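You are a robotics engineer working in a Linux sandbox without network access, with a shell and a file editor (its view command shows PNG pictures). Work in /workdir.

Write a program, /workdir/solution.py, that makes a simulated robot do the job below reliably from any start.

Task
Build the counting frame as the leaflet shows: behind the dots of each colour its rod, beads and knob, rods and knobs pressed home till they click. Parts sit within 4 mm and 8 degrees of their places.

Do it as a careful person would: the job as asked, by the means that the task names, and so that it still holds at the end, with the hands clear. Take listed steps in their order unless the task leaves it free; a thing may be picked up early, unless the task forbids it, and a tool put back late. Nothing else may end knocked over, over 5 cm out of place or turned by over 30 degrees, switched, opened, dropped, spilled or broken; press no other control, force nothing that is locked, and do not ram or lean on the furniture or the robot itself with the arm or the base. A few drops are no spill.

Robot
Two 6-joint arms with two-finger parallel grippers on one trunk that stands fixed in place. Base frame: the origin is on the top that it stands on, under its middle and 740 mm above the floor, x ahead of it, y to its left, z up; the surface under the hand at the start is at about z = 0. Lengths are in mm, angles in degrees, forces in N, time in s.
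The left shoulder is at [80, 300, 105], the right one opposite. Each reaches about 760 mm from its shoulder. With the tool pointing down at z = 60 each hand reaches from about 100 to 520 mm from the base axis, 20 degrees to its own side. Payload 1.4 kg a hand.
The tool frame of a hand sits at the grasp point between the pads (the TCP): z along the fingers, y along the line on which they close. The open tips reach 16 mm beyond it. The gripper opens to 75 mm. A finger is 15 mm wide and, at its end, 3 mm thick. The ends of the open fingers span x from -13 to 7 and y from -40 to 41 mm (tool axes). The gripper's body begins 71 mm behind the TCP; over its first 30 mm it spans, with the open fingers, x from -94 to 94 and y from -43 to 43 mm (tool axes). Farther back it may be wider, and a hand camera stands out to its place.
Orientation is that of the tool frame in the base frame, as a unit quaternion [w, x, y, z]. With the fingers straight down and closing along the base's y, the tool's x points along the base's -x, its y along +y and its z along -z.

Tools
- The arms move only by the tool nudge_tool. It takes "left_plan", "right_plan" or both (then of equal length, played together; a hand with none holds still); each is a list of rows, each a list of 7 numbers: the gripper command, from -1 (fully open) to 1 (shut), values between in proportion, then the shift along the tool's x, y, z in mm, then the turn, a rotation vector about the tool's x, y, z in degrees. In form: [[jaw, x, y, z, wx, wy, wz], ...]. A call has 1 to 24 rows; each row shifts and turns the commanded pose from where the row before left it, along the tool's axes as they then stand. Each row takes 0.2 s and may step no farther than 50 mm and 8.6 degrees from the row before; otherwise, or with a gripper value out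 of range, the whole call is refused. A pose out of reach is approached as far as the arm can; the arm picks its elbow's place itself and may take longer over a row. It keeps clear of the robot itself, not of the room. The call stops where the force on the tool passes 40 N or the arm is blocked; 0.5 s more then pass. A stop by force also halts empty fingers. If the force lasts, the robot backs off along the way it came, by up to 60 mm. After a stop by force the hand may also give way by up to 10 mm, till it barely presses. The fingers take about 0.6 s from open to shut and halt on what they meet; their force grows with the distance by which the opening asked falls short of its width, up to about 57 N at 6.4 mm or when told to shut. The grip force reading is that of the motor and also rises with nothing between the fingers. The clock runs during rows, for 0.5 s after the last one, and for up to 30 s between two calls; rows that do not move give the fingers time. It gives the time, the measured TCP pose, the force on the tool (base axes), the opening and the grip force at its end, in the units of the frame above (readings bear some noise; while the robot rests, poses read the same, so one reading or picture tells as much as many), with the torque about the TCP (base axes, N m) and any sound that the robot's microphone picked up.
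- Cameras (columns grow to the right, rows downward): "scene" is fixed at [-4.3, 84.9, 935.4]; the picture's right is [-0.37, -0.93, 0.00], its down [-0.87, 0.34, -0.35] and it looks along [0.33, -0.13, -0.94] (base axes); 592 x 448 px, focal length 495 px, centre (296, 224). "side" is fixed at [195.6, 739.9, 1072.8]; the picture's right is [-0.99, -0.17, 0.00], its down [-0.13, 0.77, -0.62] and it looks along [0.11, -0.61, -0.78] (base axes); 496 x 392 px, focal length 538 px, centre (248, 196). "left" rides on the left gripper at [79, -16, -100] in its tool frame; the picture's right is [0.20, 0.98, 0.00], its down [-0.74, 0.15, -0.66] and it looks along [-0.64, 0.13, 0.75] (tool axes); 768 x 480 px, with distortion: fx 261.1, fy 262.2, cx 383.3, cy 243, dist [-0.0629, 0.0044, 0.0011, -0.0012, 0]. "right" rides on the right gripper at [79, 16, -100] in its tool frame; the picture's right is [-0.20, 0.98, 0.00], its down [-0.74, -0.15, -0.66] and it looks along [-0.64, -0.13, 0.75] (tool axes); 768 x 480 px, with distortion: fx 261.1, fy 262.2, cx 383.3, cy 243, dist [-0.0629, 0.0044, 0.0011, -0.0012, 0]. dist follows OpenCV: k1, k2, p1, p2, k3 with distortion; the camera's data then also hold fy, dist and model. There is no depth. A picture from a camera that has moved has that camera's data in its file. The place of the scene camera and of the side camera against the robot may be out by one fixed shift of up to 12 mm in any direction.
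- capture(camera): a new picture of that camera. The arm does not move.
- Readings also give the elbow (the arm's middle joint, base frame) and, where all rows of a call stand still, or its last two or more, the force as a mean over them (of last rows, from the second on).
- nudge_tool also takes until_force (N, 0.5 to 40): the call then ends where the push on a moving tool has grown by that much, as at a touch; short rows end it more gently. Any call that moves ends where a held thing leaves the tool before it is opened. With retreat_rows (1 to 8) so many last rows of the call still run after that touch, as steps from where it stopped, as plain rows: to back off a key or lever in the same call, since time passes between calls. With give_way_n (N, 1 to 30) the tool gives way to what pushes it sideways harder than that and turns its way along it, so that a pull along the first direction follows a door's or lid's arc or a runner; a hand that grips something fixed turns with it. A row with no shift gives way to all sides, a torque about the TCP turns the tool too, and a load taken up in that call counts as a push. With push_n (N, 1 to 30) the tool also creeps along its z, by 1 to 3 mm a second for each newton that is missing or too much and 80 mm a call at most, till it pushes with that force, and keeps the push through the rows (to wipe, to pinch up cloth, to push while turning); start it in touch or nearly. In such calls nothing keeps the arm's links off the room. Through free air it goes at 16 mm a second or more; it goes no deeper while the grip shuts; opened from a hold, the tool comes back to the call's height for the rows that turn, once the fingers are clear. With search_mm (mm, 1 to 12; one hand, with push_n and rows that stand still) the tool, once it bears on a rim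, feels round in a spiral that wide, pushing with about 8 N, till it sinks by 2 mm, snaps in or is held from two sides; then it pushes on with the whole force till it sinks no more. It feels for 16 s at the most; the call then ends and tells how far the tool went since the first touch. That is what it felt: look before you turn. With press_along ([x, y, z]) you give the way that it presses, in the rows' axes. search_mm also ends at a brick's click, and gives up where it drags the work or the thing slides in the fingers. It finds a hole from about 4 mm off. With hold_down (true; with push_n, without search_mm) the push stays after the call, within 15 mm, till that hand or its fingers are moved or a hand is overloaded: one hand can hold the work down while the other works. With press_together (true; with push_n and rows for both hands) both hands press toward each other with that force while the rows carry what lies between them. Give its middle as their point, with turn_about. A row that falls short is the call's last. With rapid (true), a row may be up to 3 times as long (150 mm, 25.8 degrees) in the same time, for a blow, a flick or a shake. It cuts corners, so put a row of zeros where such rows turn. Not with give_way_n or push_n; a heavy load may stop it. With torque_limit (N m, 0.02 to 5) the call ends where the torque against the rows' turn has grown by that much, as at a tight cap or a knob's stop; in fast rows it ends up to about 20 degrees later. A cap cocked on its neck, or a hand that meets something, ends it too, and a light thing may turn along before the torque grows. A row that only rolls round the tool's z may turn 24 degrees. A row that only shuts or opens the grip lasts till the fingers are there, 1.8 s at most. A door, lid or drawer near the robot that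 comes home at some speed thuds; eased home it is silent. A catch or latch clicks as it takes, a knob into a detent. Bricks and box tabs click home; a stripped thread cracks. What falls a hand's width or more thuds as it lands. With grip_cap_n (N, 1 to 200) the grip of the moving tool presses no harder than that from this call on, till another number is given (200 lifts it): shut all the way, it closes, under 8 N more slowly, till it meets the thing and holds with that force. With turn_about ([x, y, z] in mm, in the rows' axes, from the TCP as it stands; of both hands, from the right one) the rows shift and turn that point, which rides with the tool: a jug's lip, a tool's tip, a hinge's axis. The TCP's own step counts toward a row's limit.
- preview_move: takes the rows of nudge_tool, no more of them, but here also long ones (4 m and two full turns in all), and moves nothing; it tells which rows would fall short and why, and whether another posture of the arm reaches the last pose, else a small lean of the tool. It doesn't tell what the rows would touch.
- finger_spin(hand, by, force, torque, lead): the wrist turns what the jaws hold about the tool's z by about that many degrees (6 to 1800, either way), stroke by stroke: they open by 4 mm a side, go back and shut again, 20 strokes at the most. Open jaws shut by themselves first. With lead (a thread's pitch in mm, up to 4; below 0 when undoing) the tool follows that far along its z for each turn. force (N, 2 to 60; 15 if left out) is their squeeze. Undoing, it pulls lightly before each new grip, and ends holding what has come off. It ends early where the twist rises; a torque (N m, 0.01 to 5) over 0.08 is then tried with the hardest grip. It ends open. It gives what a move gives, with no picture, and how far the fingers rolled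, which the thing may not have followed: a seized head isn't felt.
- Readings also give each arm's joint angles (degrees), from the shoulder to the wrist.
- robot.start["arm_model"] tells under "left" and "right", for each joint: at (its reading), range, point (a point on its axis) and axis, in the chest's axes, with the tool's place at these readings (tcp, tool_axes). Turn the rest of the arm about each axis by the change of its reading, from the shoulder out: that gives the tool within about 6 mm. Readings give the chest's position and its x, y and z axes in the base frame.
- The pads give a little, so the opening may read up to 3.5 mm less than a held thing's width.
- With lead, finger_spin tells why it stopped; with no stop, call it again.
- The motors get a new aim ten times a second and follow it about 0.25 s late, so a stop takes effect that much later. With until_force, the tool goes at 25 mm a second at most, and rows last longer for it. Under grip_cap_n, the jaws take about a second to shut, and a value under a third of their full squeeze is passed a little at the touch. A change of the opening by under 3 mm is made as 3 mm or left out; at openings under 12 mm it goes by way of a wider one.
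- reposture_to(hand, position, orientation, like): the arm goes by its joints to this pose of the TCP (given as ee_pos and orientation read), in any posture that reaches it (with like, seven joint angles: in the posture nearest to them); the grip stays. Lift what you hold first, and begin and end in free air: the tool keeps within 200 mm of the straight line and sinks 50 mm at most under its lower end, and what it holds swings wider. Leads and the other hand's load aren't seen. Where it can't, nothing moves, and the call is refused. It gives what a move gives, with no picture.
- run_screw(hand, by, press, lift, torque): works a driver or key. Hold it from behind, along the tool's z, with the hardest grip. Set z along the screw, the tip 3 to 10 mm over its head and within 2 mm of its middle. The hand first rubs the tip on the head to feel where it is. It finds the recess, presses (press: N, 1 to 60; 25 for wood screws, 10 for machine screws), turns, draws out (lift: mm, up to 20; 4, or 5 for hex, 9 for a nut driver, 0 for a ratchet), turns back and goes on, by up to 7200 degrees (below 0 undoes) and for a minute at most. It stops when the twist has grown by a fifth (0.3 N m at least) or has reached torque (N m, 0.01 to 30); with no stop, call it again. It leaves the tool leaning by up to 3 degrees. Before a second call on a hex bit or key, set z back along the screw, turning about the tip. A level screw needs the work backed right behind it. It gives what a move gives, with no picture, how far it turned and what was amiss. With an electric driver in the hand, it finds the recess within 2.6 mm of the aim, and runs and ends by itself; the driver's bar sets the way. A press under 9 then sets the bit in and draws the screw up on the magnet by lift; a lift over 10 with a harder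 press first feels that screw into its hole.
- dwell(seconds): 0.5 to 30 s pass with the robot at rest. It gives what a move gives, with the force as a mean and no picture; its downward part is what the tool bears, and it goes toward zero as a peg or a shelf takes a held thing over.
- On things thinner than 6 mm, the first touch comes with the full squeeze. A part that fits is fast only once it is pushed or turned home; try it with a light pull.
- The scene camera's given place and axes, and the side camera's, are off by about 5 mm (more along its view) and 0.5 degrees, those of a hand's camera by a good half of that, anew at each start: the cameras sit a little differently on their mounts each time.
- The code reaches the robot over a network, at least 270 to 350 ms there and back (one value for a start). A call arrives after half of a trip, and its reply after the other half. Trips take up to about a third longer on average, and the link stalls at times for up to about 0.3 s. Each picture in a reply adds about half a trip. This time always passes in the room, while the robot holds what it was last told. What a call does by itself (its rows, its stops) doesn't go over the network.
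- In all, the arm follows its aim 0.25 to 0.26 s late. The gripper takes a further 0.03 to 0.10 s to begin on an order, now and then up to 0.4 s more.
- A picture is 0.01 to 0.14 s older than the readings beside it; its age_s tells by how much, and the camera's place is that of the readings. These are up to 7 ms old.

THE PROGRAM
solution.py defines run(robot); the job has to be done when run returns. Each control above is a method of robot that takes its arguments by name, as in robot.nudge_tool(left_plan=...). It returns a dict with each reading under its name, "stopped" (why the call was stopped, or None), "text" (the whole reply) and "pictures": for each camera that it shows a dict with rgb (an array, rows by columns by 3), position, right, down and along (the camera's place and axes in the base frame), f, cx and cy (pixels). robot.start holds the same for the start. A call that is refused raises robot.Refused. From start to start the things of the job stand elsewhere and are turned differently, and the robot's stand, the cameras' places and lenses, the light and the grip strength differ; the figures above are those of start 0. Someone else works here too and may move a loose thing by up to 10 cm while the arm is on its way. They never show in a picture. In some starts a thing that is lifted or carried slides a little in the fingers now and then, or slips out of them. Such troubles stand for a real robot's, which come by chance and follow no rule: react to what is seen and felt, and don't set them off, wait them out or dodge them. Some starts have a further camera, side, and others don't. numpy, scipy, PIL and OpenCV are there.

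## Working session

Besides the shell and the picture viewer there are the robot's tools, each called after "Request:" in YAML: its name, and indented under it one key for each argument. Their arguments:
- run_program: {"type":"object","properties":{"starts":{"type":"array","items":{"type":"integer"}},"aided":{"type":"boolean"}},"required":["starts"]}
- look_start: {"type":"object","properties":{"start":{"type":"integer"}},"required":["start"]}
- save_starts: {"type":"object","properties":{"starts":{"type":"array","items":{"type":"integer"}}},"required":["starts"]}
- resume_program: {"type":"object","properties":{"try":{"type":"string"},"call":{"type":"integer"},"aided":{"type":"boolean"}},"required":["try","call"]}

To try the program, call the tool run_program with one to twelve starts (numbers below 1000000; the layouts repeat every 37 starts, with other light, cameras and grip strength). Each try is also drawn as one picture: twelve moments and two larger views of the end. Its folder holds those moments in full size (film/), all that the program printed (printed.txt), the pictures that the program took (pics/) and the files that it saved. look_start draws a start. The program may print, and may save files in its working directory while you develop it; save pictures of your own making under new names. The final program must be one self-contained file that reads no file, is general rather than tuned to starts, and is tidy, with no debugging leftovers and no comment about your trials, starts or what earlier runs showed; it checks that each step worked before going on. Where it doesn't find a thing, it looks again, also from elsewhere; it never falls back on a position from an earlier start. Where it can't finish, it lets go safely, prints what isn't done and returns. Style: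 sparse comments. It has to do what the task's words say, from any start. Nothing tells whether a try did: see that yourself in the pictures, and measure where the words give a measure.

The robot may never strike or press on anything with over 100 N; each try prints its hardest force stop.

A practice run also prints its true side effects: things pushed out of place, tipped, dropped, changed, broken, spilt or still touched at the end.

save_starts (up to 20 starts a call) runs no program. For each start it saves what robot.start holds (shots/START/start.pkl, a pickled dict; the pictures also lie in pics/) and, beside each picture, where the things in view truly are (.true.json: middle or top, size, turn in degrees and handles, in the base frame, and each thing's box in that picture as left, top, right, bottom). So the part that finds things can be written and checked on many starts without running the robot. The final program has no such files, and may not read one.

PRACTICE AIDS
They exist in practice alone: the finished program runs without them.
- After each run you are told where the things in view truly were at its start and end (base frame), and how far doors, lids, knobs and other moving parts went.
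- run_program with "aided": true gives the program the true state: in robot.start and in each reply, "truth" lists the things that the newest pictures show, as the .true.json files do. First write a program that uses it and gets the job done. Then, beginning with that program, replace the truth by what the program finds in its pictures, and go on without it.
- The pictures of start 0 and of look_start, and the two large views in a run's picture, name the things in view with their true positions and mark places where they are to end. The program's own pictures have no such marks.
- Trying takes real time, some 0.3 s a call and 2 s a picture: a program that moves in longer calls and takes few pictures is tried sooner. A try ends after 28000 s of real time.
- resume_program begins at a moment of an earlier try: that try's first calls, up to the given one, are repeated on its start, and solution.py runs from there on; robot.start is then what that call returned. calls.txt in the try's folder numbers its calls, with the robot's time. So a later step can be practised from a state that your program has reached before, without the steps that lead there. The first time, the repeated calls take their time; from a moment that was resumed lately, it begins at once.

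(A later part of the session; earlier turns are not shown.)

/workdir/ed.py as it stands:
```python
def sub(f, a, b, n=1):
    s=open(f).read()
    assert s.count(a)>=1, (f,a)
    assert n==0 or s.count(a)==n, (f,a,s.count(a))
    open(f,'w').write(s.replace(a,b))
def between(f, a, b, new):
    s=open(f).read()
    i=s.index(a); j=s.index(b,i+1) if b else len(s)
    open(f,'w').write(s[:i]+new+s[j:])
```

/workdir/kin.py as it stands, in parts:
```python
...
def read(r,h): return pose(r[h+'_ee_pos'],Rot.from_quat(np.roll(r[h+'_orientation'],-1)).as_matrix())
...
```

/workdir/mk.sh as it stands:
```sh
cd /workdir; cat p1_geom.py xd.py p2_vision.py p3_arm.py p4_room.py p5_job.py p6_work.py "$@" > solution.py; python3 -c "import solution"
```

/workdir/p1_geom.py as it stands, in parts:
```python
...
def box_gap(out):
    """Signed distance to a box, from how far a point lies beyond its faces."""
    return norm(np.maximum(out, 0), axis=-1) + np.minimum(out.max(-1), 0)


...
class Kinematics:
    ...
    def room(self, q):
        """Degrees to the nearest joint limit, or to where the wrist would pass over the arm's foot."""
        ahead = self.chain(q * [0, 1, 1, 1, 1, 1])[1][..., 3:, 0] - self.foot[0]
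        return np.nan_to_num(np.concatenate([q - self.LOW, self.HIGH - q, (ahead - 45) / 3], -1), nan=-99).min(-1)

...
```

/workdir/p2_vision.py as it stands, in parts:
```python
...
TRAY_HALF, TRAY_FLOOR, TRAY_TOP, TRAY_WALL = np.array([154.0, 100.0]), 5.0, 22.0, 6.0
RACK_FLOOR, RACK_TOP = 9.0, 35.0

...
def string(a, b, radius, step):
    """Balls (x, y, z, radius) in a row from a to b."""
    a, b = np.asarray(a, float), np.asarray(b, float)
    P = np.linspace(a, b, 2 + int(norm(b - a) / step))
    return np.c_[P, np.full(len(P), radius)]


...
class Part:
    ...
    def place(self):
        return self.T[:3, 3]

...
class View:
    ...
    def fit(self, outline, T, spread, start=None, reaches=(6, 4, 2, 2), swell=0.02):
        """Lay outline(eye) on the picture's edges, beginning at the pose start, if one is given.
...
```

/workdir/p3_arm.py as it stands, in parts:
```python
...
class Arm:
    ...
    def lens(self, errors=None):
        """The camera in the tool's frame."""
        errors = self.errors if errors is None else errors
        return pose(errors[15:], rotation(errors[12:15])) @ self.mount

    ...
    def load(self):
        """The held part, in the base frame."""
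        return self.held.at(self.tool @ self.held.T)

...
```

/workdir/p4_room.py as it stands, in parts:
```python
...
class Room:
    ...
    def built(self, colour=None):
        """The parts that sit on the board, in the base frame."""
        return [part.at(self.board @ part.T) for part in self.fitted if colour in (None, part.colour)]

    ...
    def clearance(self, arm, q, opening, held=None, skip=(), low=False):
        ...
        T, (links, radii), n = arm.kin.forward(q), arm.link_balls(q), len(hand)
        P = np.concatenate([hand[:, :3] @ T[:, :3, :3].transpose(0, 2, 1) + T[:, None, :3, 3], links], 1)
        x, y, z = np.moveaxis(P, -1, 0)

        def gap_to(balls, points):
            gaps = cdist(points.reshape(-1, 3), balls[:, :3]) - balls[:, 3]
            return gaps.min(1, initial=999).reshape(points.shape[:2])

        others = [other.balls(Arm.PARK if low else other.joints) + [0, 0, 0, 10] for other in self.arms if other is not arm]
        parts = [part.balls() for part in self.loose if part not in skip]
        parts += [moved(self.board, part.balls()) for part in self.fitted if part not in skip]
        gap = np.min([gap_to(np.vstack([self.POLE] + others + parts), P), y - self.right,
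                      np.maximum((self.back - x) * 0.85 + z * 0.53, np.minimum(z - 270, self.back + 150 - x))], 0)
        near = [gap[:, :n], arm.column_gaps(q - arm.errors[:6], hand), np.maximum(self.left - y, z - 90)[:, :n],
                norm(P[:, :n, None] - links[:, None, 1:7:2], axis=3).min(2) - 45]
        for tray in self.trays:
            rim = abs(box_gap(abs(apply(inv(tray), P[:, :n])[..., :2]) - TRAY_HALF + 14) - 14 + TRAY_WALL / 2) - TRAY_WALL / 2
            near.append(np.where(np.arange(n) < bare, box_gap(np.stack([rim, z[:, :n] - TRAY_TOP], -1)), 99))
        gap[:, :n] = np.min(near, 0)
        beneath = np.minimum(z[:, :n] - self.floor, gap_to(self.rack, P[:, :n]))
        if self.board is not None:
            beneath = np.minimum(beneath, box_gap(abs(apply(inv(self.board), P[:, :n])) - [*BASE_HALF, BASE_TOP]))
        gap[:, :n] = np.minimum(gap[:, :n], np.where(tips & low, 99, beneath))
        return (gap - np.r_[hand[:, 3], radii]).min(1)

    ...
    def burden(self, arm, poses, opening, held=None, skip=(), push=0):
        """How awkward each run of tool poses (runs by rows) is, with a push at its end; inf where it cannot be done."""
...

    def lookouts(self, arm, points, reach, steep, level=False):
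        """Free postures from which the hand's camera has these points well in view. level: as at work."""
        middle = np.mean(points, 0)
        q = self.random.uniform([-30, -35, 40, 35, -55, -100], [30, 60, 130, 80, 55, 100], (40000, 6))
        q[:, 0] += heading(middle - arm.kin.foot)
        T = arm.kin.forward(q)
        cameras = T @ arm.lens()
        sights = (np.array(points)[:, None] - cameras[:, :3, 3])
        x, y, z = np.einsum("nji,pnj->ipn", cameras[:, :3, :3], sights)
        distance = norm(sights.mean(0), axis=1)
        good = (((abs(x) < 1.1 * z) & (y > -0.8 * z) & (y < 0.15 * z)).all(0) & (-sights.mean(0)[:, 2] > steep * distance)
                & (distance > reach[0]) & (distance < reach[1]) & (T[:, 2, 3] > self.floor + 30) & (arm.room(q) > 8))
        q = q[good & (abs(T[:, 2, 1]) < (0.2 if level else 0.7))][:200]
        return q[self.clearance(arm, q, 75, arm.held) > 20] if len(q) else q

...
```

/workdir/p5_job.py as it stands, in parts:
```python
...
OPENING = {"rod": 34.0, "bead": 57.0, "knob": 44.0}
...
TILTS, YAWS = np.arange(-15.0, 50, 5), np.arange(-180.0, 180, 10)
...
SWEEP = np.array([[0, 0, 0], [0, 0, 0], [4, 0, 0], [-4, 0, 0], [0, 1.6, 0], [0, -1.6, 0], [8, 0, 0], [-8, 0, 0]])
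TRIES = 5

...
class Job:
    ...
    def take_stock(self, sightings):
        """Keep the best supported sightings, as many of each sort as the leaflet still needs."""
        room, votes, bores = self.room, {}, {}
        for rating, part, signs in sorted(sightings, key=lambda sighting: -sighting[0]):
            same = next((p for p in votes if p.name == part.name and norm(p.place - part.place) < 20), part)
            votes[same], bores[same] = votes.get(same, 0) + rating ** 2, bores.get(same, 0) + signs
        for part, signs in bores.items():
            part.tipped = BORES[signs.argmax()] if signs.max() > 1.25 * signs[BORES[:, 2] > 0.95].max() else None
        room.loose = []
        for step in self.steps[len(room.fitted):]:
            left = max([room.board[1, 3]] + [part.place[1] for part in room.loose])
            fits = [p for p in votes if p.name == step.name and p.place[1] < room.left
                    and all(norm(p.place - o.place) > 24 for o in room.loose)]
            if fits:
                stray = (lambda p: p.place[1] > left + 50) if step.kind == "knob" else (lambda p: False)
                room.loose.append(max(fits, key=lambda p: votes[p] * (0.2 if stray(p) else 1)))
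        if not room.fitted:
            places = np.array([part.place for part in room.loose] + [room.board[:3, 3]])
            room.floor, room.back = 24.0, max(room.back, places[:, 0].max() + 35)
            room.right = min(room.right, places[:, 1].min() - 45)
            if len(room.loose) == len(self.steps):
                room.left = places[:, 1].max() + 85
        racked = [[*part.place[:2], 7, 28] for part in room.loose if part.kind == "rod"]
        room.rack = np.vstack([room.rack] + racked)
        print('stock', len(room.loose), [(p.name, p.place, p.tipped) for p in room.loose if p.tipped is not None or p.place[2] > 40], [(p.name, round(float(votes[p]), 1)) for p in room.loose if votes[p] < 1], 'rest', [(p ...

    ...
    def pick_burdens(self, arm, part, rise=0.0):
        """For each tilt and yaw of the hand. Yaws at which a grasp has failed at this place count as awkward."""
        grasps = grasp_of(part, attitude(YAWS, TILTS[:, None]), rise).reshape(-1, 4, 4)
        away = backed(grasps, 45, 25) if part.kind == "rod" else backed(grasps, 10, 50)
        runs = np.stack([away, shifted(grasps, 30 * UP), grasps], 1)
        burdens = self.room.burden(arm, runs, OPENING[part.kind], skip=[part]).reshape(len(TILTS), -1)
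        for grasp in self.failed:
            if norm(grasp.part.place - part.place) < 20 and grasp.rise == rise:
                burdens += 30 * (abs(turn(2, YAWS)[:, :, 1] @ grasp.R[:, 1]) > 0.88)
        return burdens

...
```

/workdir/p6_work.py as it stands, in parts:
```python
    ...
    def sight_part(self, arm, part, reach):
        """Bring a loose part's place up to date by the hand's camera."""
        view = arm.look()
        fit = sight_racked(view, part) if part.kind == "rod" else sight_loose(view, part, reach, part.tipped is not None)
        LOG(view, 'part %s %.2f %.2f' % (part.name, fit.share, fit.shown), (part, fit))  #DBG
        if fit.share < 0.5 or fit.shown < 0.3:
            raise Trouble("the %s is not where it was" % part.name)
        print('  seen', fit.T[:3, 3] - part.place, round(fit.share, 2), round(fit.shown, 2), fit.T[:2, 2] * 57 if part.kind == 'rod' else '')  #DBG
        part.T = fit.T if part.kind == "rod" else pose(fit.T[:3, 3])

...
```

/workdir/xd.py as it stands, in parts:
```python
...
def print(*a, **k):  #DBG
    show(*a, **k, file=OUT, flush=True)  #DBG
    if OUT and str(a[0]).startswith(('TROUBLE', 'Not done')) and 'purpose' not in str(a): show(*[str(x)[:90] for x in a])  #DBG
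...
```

```bash
cd /workdir && python3 - <<'EOF'
from ed import *
sub('p2_vision.py',"RACK_FLOOR, RACK_TOP = 9.0, 35.0","RACK_FLOOR, RACK_TOP, RACK_HALF = 9.0, 35.0, 21.0")
sub('p4_room.py',"""        others = [other.balls""","""        back = max([self.back] + [part.place[0] + 30 for part in self.loose])
        others = [other.balls""")
sub('p4_room.py',"np.maximum((self.back - x) * 0.85 + z * 0.53, np.minimum(z - 270, self.back + 150 - x))], 0)","np.maximum((back - x) * 0.85 + z * 0.53, np.minimum(z - 270, back + 150 - x))], 0)")
sub('p4_room.py',"""        gap[:, :n] = np.min(near, 0)
        beneath = np.minimum(z[:, :n] - self.floor, gap_to(self.rack, P[:, :n]))
""","""        rack = box_gap(np.stack([gap_to(self.rack, P[:, :n] * [1, 1, 0]), z[:, :n] - RACK_TOP], -1))
        gap[:, :n] = np.min(near + [np.where((np.arange(n) < bare) & (z[:, :n] < RACK_TOP), rack, 99)], 0)
        beneath = np.minimum(z[:, :n] - self.floor, rack)
""")
sub('p4_room.py',"""    def lookouts(""","""    def hidden(self, arm, poses, part):
        \"\"\"For each tool pose, how far other parts reach into the camera's line of sight to this one.\"\"\"
        eyes = (poses @ arm.lens())[:, None, :3, 3]
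        lines = eyes + np.linspace(0, 0.75, 8)[:, None] * (part.place - eyes)
        balls = np.vstack([self.POLE] + [other.balls() for other in self.loose + self.built() if other is not part])
        gaps = (cdist(lines.reshape(-1, 3), balls[:, :3]) - balls[:, 3]).reshape(len(poses), -1)
        return np.maximum(10 - gaps.min(1), 0)

    def lookouts(""")
sub('p5_job.py',"""        racked = [[*part.place[:2], 7, 28] for part in room.loose if part.kind == "rod"]
        room.rack = np.vstack([room.rack] + racked)
""","""        holes = sorted((part.place * [1, 1, 0] for part in room.loose if part.kind == "rod"), key=lambda place: place[1])
        if holes:
            room.rack = max(room.rack, string(holes[0], holes[-1], RACK_HALF, 8), key=len)
""")
sub('p5_job.py',"""        burdens = self.room.burden(arm, runs, OPENING[part.kind], skip=[part]).reshape(len(TILTS), -1)
""","""        burdens = self.room.burden(arm, runs, OPENING[part.kind], skip=[part])
        if part.kind != "rod":
            burdens += 2 * np.maximum(self.room.hidden(arm, away, part), self.room.hidden(arm, grasps, part))
        burdens = burdens.reshape(len(TILTS), -1)
""")
sub('p5_job.py',"TRIES = 5","TRIES = 7")
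sub('p6_work.py',"""        if fit.share < 0.5 or fit.shown < 0.3:
""","""        if fit.share < (0.3 if part.kind == "bead" and reach < 5 else 0.5) or fit.shown < 0.3:
""")
EOF
sh mk.sh; (python3 t6.py 0 > o0.txt 2>&1 & python3 t6.py 1 > o1.txt 2>&1; wait); tail -n 20 o0.txt o1.txt | cut -c1-200
```

```text
==> o0.txt <==
0 2 10s
2 2 10s
4 2 11s
6 2 13s
8 2 11s
10 2 12s
12 2 13s
14 2 11s gr:r45(23)
16 2 11s
18 2 22s bb:l10(23)via0
20 2 11s rb:l35(25)
22 2 11s
25 2 10s
27 2 12s
29 2 9s rb:l35(25)
31 2 10s bb:r30(22) bb:r30(22)
33 2 11s
35 2 24s bb:l0(23)via0 bb:l10(22)via0

==> o1.txt <==
1 2 11s
3 2 9s yb:r10(26)
5 2 11s
7 2 11s
9 2 11s
11 1 12s
13 2 23s yb:l10(30)via0
15 2 12s bk:r10(25)
17 2 11s
19 1 22s bb:l0(22)via0 bb:l10(22)via0
21 2 11s
24 2 10s bb:r35(23) bb:l35(23) bb:l35(23)
26 2 11s
28 2 12s
30 2 11s
32 2 9s
34 2 25s bb:l0(28)via0
36 2 9s
```

```bash
cd /workdir && sh mk.sh xs.py
```

```text
(no output)
```

Request:
run_program:
  starts: [0,15,30,9,19,26]
  aided: true

```text
start 0: the program ran to its end; ended at 2292 s after 871 calls; force stops 0; side effects: count bead green1 broken; picture: runs/044_start0/film.png
truly, at the start (base frame, mm): counting frame base middle [341.0, -7.0, 18.0], turned -156.0 degrees; red dough bead middle [396.0, 277.0, 22.0], turned 92.0 degrees; yellow dough bead middle [270.0, -212.0, 22.0], turned 137.0 degrees; yellow dough bead middle [249.0, 270.0, 22.0], turned -80.0 degrees; green dough bead middle [323.0, 271.0, 22.0], turned -174.0 degrees; green dough bead middle [471.0, 277.0, 22.0], turned -33.0 degrees; green dough bead middle [274.0, -290.0, 22.0], turned 106.0 degrees; blue dough bead middle [248.0, 187.0, 22.0], turned -127.0 degrees; blue dough bead middle [326.0, 188.0, 22.0],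 turned 14.0 degrees; blue dough bead middle [470.0, 196.0, 22.0], turned 155.0 degrees; blue dough bead middle [397.0, 194.0, 22.0], turned -64.0 degrees; red rod middle [483.0, -276.0, 43.0], turned -90.0 degrees; red knob middle [346.0, -292.0, 20.0], turned -90.0 degrees; yellow rod middle [483.0, -180.0, 60.0], turned -90.0 degrees; yellow knob middle [413.0, -212.0, 20.0], turned -90.0 degrees; green rod middle [483.0, -324.0, 77.0], turned -90.0 degrees
truly, at the end (base frame, mm): counting frame base middle [341.0, -7.0, 18.0], turned -156.0 degrees; red dough bead middle [440.0, 28.0, 53.0], turned -18.0 degrees; yellow dough bead middle [376.0, 1.0, 53.0], turned 167.0 degrees; yellow dough bead middle [376.0, 1.0, 87.0], turned 158.0 degrees; green dough bead middle [311.0, -27.0, 121.0], turned 148.0 degrees; green dough bead middle [312.0, -27.0, 87.0], turned -106.0 degrees; green dough bead middle [311.0, -27.0, 53.0], turned 159.0 degrees; blue dough bead middle [248.0, -55.0, 121.0], turned -179.0 degrees; blue dough bead middle [247.0, -56.0, 155.0], turned 33.0 degrees; blue dough bead middle [248.0, -55.0, 53.0], turned 132.0 degrees; blue dough bead middle [247.0, -55.0, 87.0], turned -173.0 degrees; red rod middle [440.0, 29.0, 52.0], turned 10.0 degrees; red knob middle [346.0, -292.0, 20.0], turned -90.0 degrees; yellow rod middle [376.0, 1.0, 69.0], turned -98.0 degrees; yellow knob middle [413.0, -212.0, 20.0], turned -90.0 degrees; green rod middle [312.0, -27.0, 86.0], turned -40.0 degrees
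Not done: red knob, yellow knob, green knob, blue knob

start 15: the program ran to its end; ended at 2644 s after 951 calls; force stops 0; side effects: none; picture: runs/044_start15/film.png
truly, at the start (base frame, mm): counting frame base middle [244.0, -105.0, 18.0], turned -172.0 degrees; red dough bead middle [390.0, 172.0, 22.0], turned 87.0 degrees; yellow dough bead middle [249.0, -266.0, 22.0], turned 135.0 degrees; yellow dough bead middle [244.0, 178.0, 22.0], turned -85.0 degrees; green dough bead middle [317.0, 172.0, 22.0], turned -179.0 degrees; green dough bead middle [465.0, 165.0, 22.0], turned -38.0 degrees; green dough bead middle [250.0, -345.0, 22.0], turned 104.0 degrees; blue dough bead middle [235.0, 95.0, 22.0], turned -132.0 degrees; blue dough bead middle [313.0, 89.0, 22.0], turned 9.0 degrees; blue dough bead middle [457.0, 84.0, 22.0], turned 150.0 degrees; blue dough bead middle [384.0, 89.0, 22.0], turned -69.0 degrees; red rod middle [459.0, -338.0, 43.0], turned -92.0 degrees; red knob middle [322.0, -349.0, 20.0], turned -92.0 degrees; yellow rod middle [463.0, -242.0, 60.0], turned -92.0 degrees; yellow knob middle [392.0, -271.0, 20.0], turned -92.0 degrees; green rod middle [457.0, -386.0, 77.0], turned -92.0 degrees
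truly, at the end (base frame, mm): counting frame base middle [244.0, -105.0, 18.0], turned -172.0 degrees; red dough bead middle [348.0, -98.0, 53.0], turned -67.0 degrees; yellow dough bead middle [279.0, -108.0, 53.0], turned -177.0 degrees; yellow dough bead middle [279.0, -107.0, 87.0], turned -108.0 degrees; green dough bead middle [210.0, -116.0, 53.0], turned 65.0 degrees; green dough bead middle [210.0, -117.0, 87.0], turned -179.0 degrees; green dough bead middle [210.0, -116.0, 121.0], turned -11.0 degrees; blue dough bead middle [141.0, -127.0, 121.0], turned 178.0 degrees; blue dough bead middle [141.0, -127.0, 155.0], turned -30.0 degrees; blue dough bead middle [141.0, -126.0, 53.0], turned 101.0 degrees; blue dough bead middle [141.0, -127.0, 87.0], turned -121.0 degrees; red rod middle [349.0, -98.0, 52.0], turned -52.0 degrees; red knob middle [320.0, -353.0, 20.0], turned -92.0 degrees; yellow rod middle [279.0, -108.0, 69.0], turned -63.0 degrees; yellow knob middle [390.0, -275.0, 20.0], turned -92.0 degrees; green rod middle [210.0, -117.0, 86.0], turned 67.0 degrees
TROUBLE the left arm was stopped: stopped in row 12 (left hand): the held thing left the tool; the 2396.9 263
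Not done: red knob, yellow knob, green knob, blue knob

start 30: the program ran to its end; ended at 3021 s after 1046 calls; force stops 0; side effects: count bead green3 broken; picture: runs/044_start30/film.png
truly, at the start (base frame, mm): counting frame base middle [252.0, -143.0, 18.0], turned -91.0 degrees; red dough bead middle [315.0, 166.0, 22.0], turned 91.0 degrees; yellow dough bead middle [220.0, -374.0, 22.0], turned 138.0 degrees; yellow dough bead middle [168.0, 162.0, 22.0], turned -81.0 degrees; green dough bead middle [242.0, 161.0, 22.0], turned -175.0 degrees; green dough bead middle [390.0, 164.0, 22.0], turned -34.0 degrees; green dough bead middle [226.0, -452.0, 22.0], turned 107.0 degrees; blue dough bead middle [165.0, 79.0, 22.0], turned -128.0 degrees; blue dough bead middle [244.0, 78.0, 22.0], turned 13.0 degrees; blue dough bead middle [388.0, 83.0, 22.0], turned 154.0 degrees; blue dough bead middle [314.0, 83.0, 22.0], turned -65.0 degrees; red rod middle [434.0, -432.0, 43.0], turned -89.0 degrees; red knob middle [297.0, -452.0, 20.0], turned -89.0 degrees; yellow rod middle [432.0, -336.0, 60.0], turned -89.0 degrees; yellow knob middle [362.0, -370.0, 20.0], turned -89.0 degrees; green rod middle [435.0, -480.0, 77.0], turned -89.0 degrees
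truly, at the end (base frame, mm): counting frame base middle [252.0, -143.0, 18.0], turned -91.0 degrees; red dough bead middle [261.0, -38.0, 53.0], turned -34.0 degrees; yellow dough bead middle [260.0, -108.0, 53.0], turned 167.0 degrees; yellow dough bead middle [260.0, -107.0, 87.0], turned -24.0 degrees; green dough bead middle [257.0, -179.0, 87.0], turned 45.0 degrees; green dough bead middle [258.0, -178.0, 121.0], turned -50.0 degrees; green dough bead middle [258.0, -179.0, 53.0], turned -155.0 degrees; blue dough bead middle [481.0, -187.0, 22.0], turned -43.0 degrees; blue dough bead middle [329.0, -179.0, 17.0], turned 135.0 degrees; blue dough bead middle [256.0, -249.0, 87.0], turned 138.0 degrees; blue dough bead middle [258.0, -248.0, 53.0], turned -83.0 degrees; red rod middle [260.0, -38.0, 52.0], turned -19.0 degrees; red knob middle [297.0, -452.0, 20.0], turned -89.0 degrees; yellow rod middle [259.0, -108.0, 69.0], turned -19.0 degrees; yellow knob middle [362.0, -371.0, 20.0], turned -89.0 degrees; green rod middle [258.0, -178.0, 86.0], turned -31.0 degrees
TROUBLE the red bead is not where it was 673.3 52
TROUBLE something keeps the fingers from the blue bead 2319.2 272
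TROUBLE something keeps the fingers from the blue bead 2447.0 286
TROUBLE something keeps the fingers from the blue bead 2583.2 300
TROUBLE something keeps the fingers from the blue bead 2722.1 314
TROUBLE something keeps the fingers from the blue bead 2866.4 328
TROUBLE something keeps the fingers from the blue bead 3011.6 342
Not done: blue bead, blue bead, red knob, yellow knob, green knob, blue knob

start 9: the program ran to its end; ended at 2693 s after 975 calls; force stops 0; side effects: none; picture: runs/044_start9/film.png
truly, at the start (base frame, mm): counting frame base middle [287.0, -241.0, 18.0], turned -32.0 degrees; red dough bead middle [360.0, 65.0, 22.0], turned 78.0 degrees; yellow dough bead middle [168.0, -457.0, 22.0], turned 130.0 degrees; yellow dough bead middle [216.0, 93.0, 22.0], turned -94.0 degrees; green dough bead middle [288.0, 76.0, 22.0], turned 172.0 degrees; green dough bead middle [433.0, 47.0, 22.0], turned -47.0 degrees; green dough bead middle [162.0, -536.0, 22.0], turned 99.0 degrees; blue dough bead middle [195.0, 13.0, 22.0], turned -141.0 degrees; blue dough bead middle [271.0, -6.0, 22.0], turned 0.0 degrees; blue dough bead middle [413.0, -32.0, 22.0], turned 141.0 degrees; blue dough bead middle [341.0, -16.0, 22.0], turned -78.0 degrees; red rod middle [371.0, -547.0, 43.0], turned -97.0 degrees; red knob middle [233.0, -546.0, 20.0], turned -97.0 degrees; yellow rod middle [383.0, -452.0, 60.0], turned -97.0 degrees; yellow knob middle [310.0, -475.0, 20.0], turned -97.0 degrees; green rod middle [365.0, -594.0, 77.0], turned -97.0 degrees
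truly, at the end (base frame, mm): counting frame base middle [287.0, -241.0, 18.0], turned -32.0 degrees; red dough bead middle [202.0, -179.0, 53.0], turned 164.0 degrees; yellow dough bead middle [262.0, -217.0, 53.0], turned -149.0 degrees; yellow dough bead middle [262.0, -217.0, 87.0], turned -97.0 degrees; green dough bead middle [320.0, -254.0, 121.0], turned 24.0 degrees; green dough bead middle [321.0, -253.0, 87.0], turned -28.0 degrees; green dough bead middle [321.0, -254.0, 53.0], turned -137.0 degrees; blue dough bead middle [379.0, -291.0, 155.0], turned -134.0 degrees; blue dough bead middle [381.0, -292.0, 121.0], turned -76.0 degrees; blue dough bead middle [380.0, -292.0, 53.0], turned -174.0 degrees; blue dough bead middle [378.0, -291.0, 87.0], turned -107.0 degrees; red rod middle [202.0, -179.0, 52.0], turned -38.0 degrees; red knob middle [233.0, -546.0, 20.0], turned -97.0 degrees; yellow rod middle [261.0, -217.0, 69.0], turned -18.0 degrees; yellow knob middle [310.0, -475.0, 20.0], turned -97.0 degrees; green rod middle [320.0, -254.0, 86.0], turned -7.0 degrees
TROUBLE the yellow bead lies on its side out of reach 1084.7 104
TROUBLE the yellow bead lies on its side out of reach 1159.8 113
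Not done: red knob, yellow knob, green knob, blue knob

start 19: the program ran to its end; ended at 4963 s after 1700 calls; force stops 0; side effects: none; picture: runs/044_start19/film.png
truly, at the start (base frame, mm): counting frame base middle [365.0, -32.0, 18.0], turned -102.0 degrees; red dough bead middle [415.0, 289.0, 22.0], turned 90.0 degrees; yellow dough bead middle [253.0, -277.0, 22.0], turned 137.0 degrees; yellow dough bead middle [268.0, 287.0, 22.0], turned -82.0 degrees; green dough bead middle [342.0, 285.0, 22.0], turned -176.0 degrees; green dough bead middle [490.0, 286.0, 22.0], turned -35.0 degrees; green dough bead middle [257.0, -356.0, 22.0], turned 106.0 degrees; blue dough bead middle [264.0, 204.0, 22.0], turned -129.0 degrees; blue dough bead middle [343.0, 202.0, 22.0], turned 12.0 degrees; blue dough bead middle [487.0, 205.0, 22.0], turned 153.0 degrees; blue dough bead middle [413.0, 206.0, 22.0], turned -66.0 degrees; red rod middle [465.0, -342.0, 43.0], turned -90.0 degrees; red knob middle [328.0, -357.0, 20.0], turned -90.0 degrees; yellow rod middle [466.0, -246.0, 60.0], turned -90.0 degrees; yellow knob middle [396.0, -278.0, 20.0], turned -90.0 degrees; green knob middle [331.0, -280.0, 20.0], turned -90.0 degrees
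truly, at the end (base frame, mm): counting frame base middle [364.0, -32.0, 18.0], turned -102.0 degrees; red dough bead middle [393.0, 70.0, 53.0], turned -89.0 degrees; yellow dough bead middle [379.0, 1.0, 53.0], turned -135.0 degrees; yellow dough bead middle [379.0, 2.0, 87.0], turned 160.0 degrees; green dough bead middle [364.0, -68.0, 87.0], turned 111.0 degrees; green dough bead middle [364.0, -68.0, 121.0], turned 152.0 degrees; green dough bead middle [364.0, -67.0, 53.0], turned 124.0 degrees; blue dough bead middle [348.0, -136.0, 53.0], turned -119.0 degrees; blue dough bead middle [-40.0, 102.0, 17.0], turned -137.0 degrees; blue dough bead middle [349.0, -136.0, 121.0], turned -29.0 degrees; blue dough bead middle [348.0, -136.0, 87.0], turned -151.0 degrees; red rod middle [393.0, 69.0, 52.0], turned -70.0 degrees; red knob middle [328.0, -357.0, 20.0], turned -90.0 degrees; yellow rod middle [379.0, 1.0, 69.0], turned -112.0 degrees; yellow knob middle [426.0, -325.0, 20.0], turned -89.0 degrees; green rod middle [364.0, -67.0, 86.0], turned -40.0 degrees
TROUBLE the blue bead is not where it was 2617.2 289
TROUBLE the blue bead is not where it was 2868.8 319
TROUBLE no blue bead is to be seen 3493.9 390
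TROUBLE no blue bead is to be seen 3738.7 419
TROUBLE no blue bead is to be seen 3981.5 448
TROUBLE no blue bead is to be seen 4235.8 477
TROUBLE no blue bead is to be seen 4482.5 506
TROUBLE no blue bead is to be seen 4723.1 535
TROUBLE no blue bead is to be seen 4950.7 564
Not done: blue bead, red knob, yellow knob, green knob, blue knob

start 26: the program ran to its end; ended at 3950 s after 1359 calls; force stops 0; side effects: count bead blue3 broken; picture: runs/044_start26/film.png
truly, at the start (base frame, mm): counting frame base middle [245.0, -51.0, 18.0], turned -135.0 degrees; red dough bead middle [334.0, 279.0, 22.0], turned 96.0 degrees; yellow dough bead middle [275.0, -265.0, 22.0], turned 137.0 degrees; yellow dough bead middle [188.0, 263.0, 22.0], turned -76.0 degrees; green dough bead middle [262.0, 268.0, 22.0], turned -170.0 degrees; green dough bead middle [409.0, 284.0, 22.0], turned -29.0 degrees; green dough bead middle [279.0, -344.0, 22.0], turned 106.0 degrees; blue dough bead middle [192.0, 180.0, 22.0], turned -123.0 degrees; blue dough bead middle [270.0, 185.0, 22.0], turned 18.0 degrees; blue dough bead middle [413.0, 202.0, 22.0], turned 159.0 degrees; blue dough bead middle [340.0, 196.0, 22.0], turned -60.0 degrees; red rod middle [488.0, -329.0, 43.0], turned -90.0 degrees; red knob middle [351.0, -345.0, 20.0], turned -90.0 degrees; yellow rod middle [488.0, -233.0, 60.0], turned -90.0 degrees; yellow knob middle [418.0, -265.0, 20.0], turned -90.0 degrees; green knob middle [353.0, -268.0, 20.0], turned -90.0 degrees
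truly, at the end (base frame, mm): counting frame base middle [245.0, -51.0, 18.0], turned -135.0 degrees; red dough bead middle [324.0, 19.0, 53.0], turned -28.0 degrees; yellow dough bead middle [276.0, -30.0, 53.0], turned 162.0 degrees; yellow dough bead middle [274.0, -31.0, 87.0], turned -95.0 degrees; green dough bead middle [226.0, -80.0, 121.0], turned -114.0 degrees; green dough bead middle [227.0, -81.0, 87.0], turned -79.0 degrees; green dough bead middle [225.0, -81.0, 53.0], turned 112.0 degrees; blue dough bead middle [180.0, -84.0, 53.0], turned -80.0 degrees; blue dough bead middle [177.0, -129.0, 87.0], turned -56.0 degrees; blue dough bead middle [176.0, -130.0, 121.0], turned -136.0 degrees; blue dough bead middle [176.0, -130.0, 53.0], turned -149.0 degrees; red rod middle [324.0, 19.0, 52.0], turned -50.0 degrees; red knob middle [351.0, -345.0, 20.0], turned -90.0 degrees; yellow rod middle [275.0, -31.0, 69.0], turned -70.0 degrees; yellow knob middle [418.0, -265.0, 20.0], turned -90.0 degrees; green rod middle [226.0, -80.0, 86.0], turned -59.0 degrees
TROUBLE the left arm was stopped: stopped in row 12 (left hand): the held thing left the tool; the 692.0 48
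TROUBLE the green bead does not go on its rod 1805.7 193
TROUBLE the green bead is not where it was 2034.6 215
TROUBLE the blue bead does not go on its rod 2674.6 303
TROUBLE something keeps the fingers from the blue bead 2806.2 319
TROUBLE the blue bead does not go on its rod 2946.9 338
TROUBLE no blue bead is within reach 3038.8 347
TROUBLE the blue bead does not go on its rod 3185.0 366
TROUBLE no blue bead is within reach 3366.3 386
TROUBLE no blue bead is within reach 3469.9 395
TROUBLE no blue bead is within reach 3558.7 404
TROUBLE no blue bead is within reach 3656.7 413
TROUBLE no blue bead is within reach 3747.8 422
TROUBLE no blue bead is within reach 3837.5 431
TROUBLE no blue bead is within reach 3922.8 440
Not done: blue bead, red knob, yellow knob, green knob, blue knob
```

```bash
cd /workdir && for s in 0 30 26; do echo "--- $s"; grep -E "^(DROP|TROUBLE|== .*(green|blue) bead|  cap|shut|Giving|   !!)" runs/044_start$s/debug.txt | awk '/== .*(green|blue) bead/{f=1} f' | sed 's/  cap \([0-9.]*\) p .* w \([0-9.]*\) g \(.*\)/ cap \1 w \2 g \3/; s/^shut.* F/ shut F/' | cut -c1-110 | tr '\n' ';' | sed 's/;==/\n==/g' | cut -c1-330; echo; done
```

```text
--- 0
== green bead right burden 5 tilt 20  1150.8 [ 284.6 -286.6   22. ]; cap 1.3 w 41.5 g 1.4; cap 1.3 w 40.9 g 1.1; shut F [1.8, 0.9, 1.1] w 40.9 g 1.1;DROP green bead [ 310.6 -270.9  116.4];TROUBLE dropped on purpose 1189.9 130
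== green bead right burden 4 tilt 20  1283.5 [ 319.2 -272.5   22. ]; cap 1.3 w 39.4 g 1.8; shut F [-2.0, 0.3, 0.5] w 39.4 g 1.8
== green bead left burden 8 tilt 20  1347.2 [469.3 285.7  22. ]; cap 1.3 w 40.2 g 2.4; shut F [-0.3, 1.0, 2.0] w 40.2 g 2.4
== green bead left burden 7 tilt 20  1416.5 [321.1 277.6  22. ]; cap 1.3 w 40.4 g 1.6; shut F [0.4, 0.2, 1.9] w 40.4 g 1.6;DROP green bead [376.5 220.4 126.9];TROUBLE dropped on purpose 1447.0 168
== green bead left burden 13 tilt 20  1542.5 [375.4 234.3  22. ]; cap 1.3 w 32.2 g 14.6; shut F [-2.5, 0.5, 0.1] w 32.2 g 14.6
== blue bead left burden 6 tilt 25  1608.3 [471.8 200.4  22. ]; cap 1.3 w 41.5 g 2.4; cap 1.3 w 39.9 g 2.5; shut F [-0.3, 1.1, 0.9] w 39.9 g 2.5;DROP blue bead [396.1  57.4 201. ];   !! 1642.9 ['heard: thud'];TROUBLE dropped on purpose 1642.9 195
== blue bead left burden 5 tilt 25  1752.3 [435.2  95.1  53. ]; cap 1.3 w 40.4 g 1.6; shut F [0.2, -0.4, 1.0] w 40.4 g 1.6
== blue bead left burden 9 tilt 25  1820.6 [395.3 192.6  22. ]; cap 1.3 w 39.1 g 2.5; shut F [0.4, -1.2, 1.5] w 39.1 g 2.5
== blue bead left burden 7 tilt 25  1890.9 [328.8 187.6  22. ]; cap 1.3 w 40.5 g 1.9; shut F [0.8, 0.2, 2.2] w 40.5 g 1.9;DROP blue bead [323.9 113.5 148.5];   !! 1920.3 ['heard: thud'];TROUBLE dropped on purpose 1920.3 232
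== blue bead left burden 15 tilt 25  2015.6 [246.2 190.4  22. ]; cap 1.3 w 39.0 g 2.7; shut F [1.8, -0.8, 2.8] w 39.0 g 2.7
== UP blue bead right burden 23 [284.8 164.6  27.5] tip 64 left 16 tilts 35.0 -15.0 [ 275.  -200.1   27.5] 208; cap 1.3 w 40.9 g 1.3; shut F [-1.4, -2.5, 0.7] w 40.9 g 1.3
== blue bead right burden 5 tilt 25  2218.6 [ 281.4 -203.2   22. ]; cap 1.3 w 38.7 g 2.2; shut F [0.7, -0.2, 1.4] w 38.7 g 2.2;

--- 30
== green bead right burden 2 tilt 15  1374.5 [238.7 159.9  22. ]; cap 1.3 w 38.8 g 3.6; shut F [-2.5, -4.5, 0.3] w 38.8 g 3.6;DROP green bead [273.   91.5 156.6];   !! 1408.7 ['heard: thud'];TROUBLE dropped on purpose 1408.7 149
== green bead right burden 4 tilt 20  1523.8 [ 223.9 -456.9   22. ]; cap 1.3 w 39.1 g 14.9; shut F [-1.4, 1.0, 1.1] w 39.1 g 14.9
== green bead right burden 18 tilt 25  1598.0 [320.3 175.3  22. ]; cap 1.3 w 38.8 g 2.5; shut F [-0.8, 0.0, 1.9] w 38.8 g 2.5
== green bead right burden 18 tilt 30  1657.6 [385.5 166.4  22. ]; cap 1.3 w 38.8 g 2.3; shut F [-2.4, -1.9, 0.6] w 38.8 g 2.3;DROP green bead [311.3 -13.5 186.5];   !! 1691.3 ['heard: thud'];TROUBLE dropped on purpose 1691.3 188
== green bead right burden 14 tilt 15  1786.3 [306.   19.3  22. ]; cap 1.3 w 40.3 g 2.1; shut F [-1.3, -0.3, 1.8] w 40.3 g 2.1
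== blue bead right burden 7 tilt 25  1843.9 [237.2  80.   22. ]; cap 1.3 w 42.6 g 1.0; cap 1.3 w 43.7 g 1.6; cap 1.3 w 39.5 g 3.2; shut F [-0.3, 0.0, 2.0] w 39.5 g 3.2;DROP blue bead [ 269.2 -223.7  238.7];   !! 1885.2 ['heard: thud'];TROUBLE dropped on purpose 1885.2 215
== blue bead right burden 7 tilt 25  1993.8 [315.1  86.7  22. ]; cap 1.3 w 42.9 g 1.2; cap 1.3 w 38.8 g 3.6; shut F [-0.4, 1.0, 0.8] w 38.8 g 3.6
== blue bead right burden 7 tilt 25  2064.9 [384.1  83.   22. ]; cap 1.3 w 39.5 g 2.4; shut F [0.6, 1.7, 1.8] w 39.5 g 2.4
== blue bead right burden 9 tilt 25  2125.0 [162.1  78.1  22. ]; cap 1.3 w 39.5 g 2.3; shut F [-1.7, 0.0, 0.7] w 39.5 g 2.3;DROP blue bead [ 266.2 -162.5  233.6];   !! 2161.9 ['heard: thud'];TROUBLE dropped on purpose 2161.9 254
== blue bead right burden 32 tilt 10 via [211.3  74.8  22. ] 0.0 2271.8 [ 331.2 -171.5   22. ];TROUBLE something keeps the fingers from the blue bead 2319.2 272
== blue bead right burden 35 tilt 5 via [211.3  74.8  22. ] 13.0 2400.0 [ 327.3 -184.5   22. ];TROUBLE something keeps the fingers from the blue bead 2447.0 286
== blue bead right burden 44 tilt 5 via [211.3  74.8  22. ] 0.0 2536.3 [ 329.7 -173.6   22. ];TROUBLE something keeps the fingers from the blue bead 2583.2 300
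== blue bead right burden 47 tilt 15 via [211.3  74.8  22. ] 0.0 2674.2 [ 330.  -181.8   22. ];TROUBLE something keeps the fingers from the blue bead 2722.1 314
== blue bead right burden 46 tilt 10 via [211.3  74.8  22. ] 13.0 2813.5 [ 330.1 -172.5   22. ];TROUBLE something keeps the fingers from the blue bead 2866.4 328
== blue bead right burden 54 tilt 15 via [211.3  74.8  22. ] 13.0 2959.3 [ 327.2 -184.9   22. ];TROUBLE something keeps the fingers from the blue bead 3011.6 342;Giving up: something keeps the fingers from the blue bead;

--- 26
== green bead right burden 2 tilt 15  1311.5 [ 271.1 -349.8   22. ]; cap 1.3 w 38.1 g 3.3; shut F [1.2, -0.1, 2.6] w 38.1 g 3.3;DROP green bead [ 271.  -103.9  220. ];   !! 1351.3 ['heard: thud'];TROUBLE dropped on purpose 1351.3 131
== green bead right burden 6 tilt 15  1455.3 [ 484.8 -175.5   22. ]; cap 1.3 w 38.8 g 2.3; shut F [0.3, 0.1, 1.1] w 38.8 g 2.3
== green bead left burden 8 tilt 20  1530.7 [408.1 280.5  22. ]; cap 1.3 w 42.3 g 0.9; cap 1.3 w 40.9 g 1.5; shut F [-1.7, 1.0, -0.4] w 40.9 g 1.5
== green bead left burden 7 tilt 25  1607.4 [263.1 263.1  22. ]; cap 1.3 w 38.1 g 3.0; shut F [1.2, -1.3, 2.9] w 38.1 g 3.0;DROP green bead [293.3  72.4 168.7];   !! 1644.2 ['heard: thud'];TROUBLE dropped on purpose 1644.2 172
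== green bead left burden 7 tilt 25  1747.5 [184.1   3.5  22. ]; cap 1.3 w 40.2 g 1.3; shut F [-1.7, 1.5, 0.4] w 40.2 g 1.3;TROUBLE the green bead does not go on its rod 1805.7 193
== UP green bead left burden 11 [415.6 280.9  27.5] tip 40 left 8 tilts 25.000000000000004 -10.0 [297.1 272.5 ; cap 1.3 w 39.5 g 2.6; shut F [0.2, -0.2, 2.6] w 39.5 g 2.6
== green bead left burden 8 tilt 25  2017.8 [303. 277.  22.];TROUBLE the green bead is not where it was 2034.6 215
== green bead left burden 8 tilt 25  2091.8 [223.1 248.3  22. ]; cap 1.3 w 41.6 g 1.0; cap 1.3 w 39.9 g 0.3; shut F [2.3, -2.6, 1.8] w 39.9 g 0.3
== blue bead right burden 8 tilt 20  2171.3 [191.  177.9  22. ]; cap 1.3 w 39.9 g 2.2; shut F [1.1, 5.6, 0.7] w 39.9 g 2.2;DROP blue bead [ 167.6 -133.9  241. ];   !! 2222.8 ['heard: thud'];TROUBLE dropped on purpose 2222.8 241
== blue bead left burden 11 tilt 30  2324.1 [340.  193.5  22. ]; cap 1.3 w 38.8 g 2.5; shut F [-0.4, 0.4, 2.2] w 38.8 g 2.5
== blue bead left burden 11 tilt 30  2405.8 [270.3 183.   22. ]; cap 1.3 w 40.2 g 1.6; shut F [1.5, -0.6, 1.7] w 40.2 g 1.6
== blue bead left burden 11 tilt 30  2480.0 [411.2 198.3  22. ]; cap 1.3 w 38.1 g 5.2; shut F [-1.3, 0.4, 2.7] w 38.1 g 5.2;DROP blue bead [404.  138.4 124.3];   !! 2513.8 ['heard: thud'];TROUBLE dropped on purpose 2513.8 280
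== blue bead left burden 19 tilt 30  2611.8 [411.8 178.4  22. ]; cap 1.3 w 39.5 g 1.7; shut F [3.4, -1.1, 0.0] w 39.5 g 1.7;TROUBLE the blue bead does not go on its rod 2674.6 303
== blue bead right burden 10 tilt 20  2772.1 [263.9 181.3  22. ];TROUBLE something keeps the fingers from the blue bead 2806.2 319
== blue bead left burden 11 tilt 30  2880.5 [262.6 180.5  22. ]; cap 1.3 w 39.5 g 2.2; shut F [1.6, 0.5, 1.3] w 39.5 g 2.2;TROUBLE the blue bead does not go on its rod 2946.9 338;TROUBLE no blue bead is within reach 3038.8 347
== blue bead left burden 11 tilt 30  3117.5 [276.7 177.3  22. ]; cap 1.3 w 38.8 g 1.6; shut F [1.4, 1.2, 0.5] w 38.8 g 1.6;TROUBLE the blue bead does not go on its rod 3185.0 366
== blue bead left burden 12 tilt 30  3288.0 [280.9 170.2  22. ]; cap 1.3 w 39.9 g 1.0; shut F [0.7, -1.6, -0.3] w 39.9 g 1.0;   !! 3360.2 ['stopped in row 10 (left hand): the held thing left the tool; the commanded pose is now the meas;TROUBLE no blue bead is within reach 3366.3 386;TROUBLE no blue bead is within reach 3469.9 39
```

```bash
cd /workdir && cat t52.py; python3 - <<'EOF'
import glob,re,numpy as np
G=[]
for f in sorted(glob.glob('runs/0[34]*/debug.txt')):
    run=int(f[5:8])
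    if run<38: continue
    for m in re.finditer(r'  cap ([\d.]+) p .* w ([\d.]+) g ([\d.]+)',open(f).read()):
        G.append((run,f[14:-10],*map(float,m.groups())))
g=np.array([x[4] for x in G]);print(len(g),np.percentile(g,[50,90,99]))
print([x for x in G if x[4]>4.5])
EOF
python3 - <<'EOF'
import pickle,numpy as np
np.set_printoptions(precision=1,suppress=True)
for s,t0,t1 in ((30,1545,1575),(0,1555,1590)):
    C=pickle.load(open(f'/workdir/runs/044_start{s}/calls.pkl','rb'))
    for c in C:
        if t0<c[0]<t1: print(s,c[0],c[1],c[2],c[3],c[4],c[5],c[6],[x[:100] for x in c[7]])
EOF
```

```text
import sys,glob,re
for run in sys.argv[1:]:
  for f in sorted(glob.glob(f'runs/{int(run):03d}_start*/debug.txt')):
    out=[]
    for b in open(f).read().split('\n== ')[1:]:
        c=re.findall(r'  cap (\S+) .* w (\S+) g (\S+)',b)
        if c: out.append(b.split()[2][0]+':'+'>'.join('%s/%s'%(w,g) for _,w,g in c))
    print(f.split('start')[1].split('/')[0],*out)
434 [1.9 3.1 4.4]
[(38, '10', 2.0, 36.5, 5.8), (44, '0', 1.3, 32.2, 14.6), (44, '26', 1.3, 38.1, 5.2), (44, '30', 1.3, 39.1, 14.9)]
30 1545.5 right 57.0 56.6 0.1 [-0.1, -0.3, 2.2] [224.0, -453.0, 29.6] []
30 1547.9 right 44.3 43.7 0.7 [1.2, -0.5, 2.3] [223.5, -452.5, 28.0] []
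30 1550.7 right 0 39.1 14.9 [-1.4, 1.0, 1.1] [223.3, -452.8, 27.9] []
30 1554.5 right 0 34.6 6.3 [0.3, -0.8, -1.9] [223.2, -452.2, 59.1] []
30 1561.0 right 0 34.2 6.0 [-2.4, 0.6, -4.3] [299.1, -382.3, 115.2] []
30 1566.7 right 0 34.2 5.9 [-4.0, -1.0, -6.1] [332.8, -260.4, 184.3] []
30 1569.6 right 0 34.2 6.0 [-0.9, -0.8, -3.9] [328.7, -216.4, 206.9] []
30 1572.8 right 0 34.2 6.3 [-2.5, -2.2, -3.6] [256.9, -180.3, 200.4] []
0 1555.4 right 53.0 53.4 0.2 [-0.4, 1.1, -5.0] [305.8, -306.5, 428.9] []
0 1560.7 left 57.0 57.3 0.1 [0.6, 1.6, 3.3] [358.5, 250.7, 98.5] []
0 1564.0 left 57.0 57.3 0.1 [0.5, -0.4, 2.0] [372.2, 233.4, 56.2] []
0 1567.4 left 57.0 57.3 0.1 [0.6, 0.4, 1.7] [375.2, 230.1, 26.6] []
0 1569.8 left 44.3 44.2 0.0 [-1.3, 0.4, 1.3] [374.6, 230.1, 24.8] []
0 1572.3 left 0 32.2 14.6 [-2.5, 0.5, 0.1] [374.6, 230.5, 24.8] []
0 1575.5 left 0 31.0 5.7 [-0.3, 0.5, -3.3] [375.0, 230.0, 55.8] []
0 1579.2 left 0 31.0 5.8 [-0.7, 0.5, -2.6] [374.7, 230.1, 99.7] []
0 1583.2 left 0 31.0 6.1 [-2.8, 3.7, -4.1] [297.0, 29.4, 201.1] []
0 1587.4 left 0 31.0 5.6 [-5.7, 6.4, -5.9] [311.3, -22.9, 188.0] []
```

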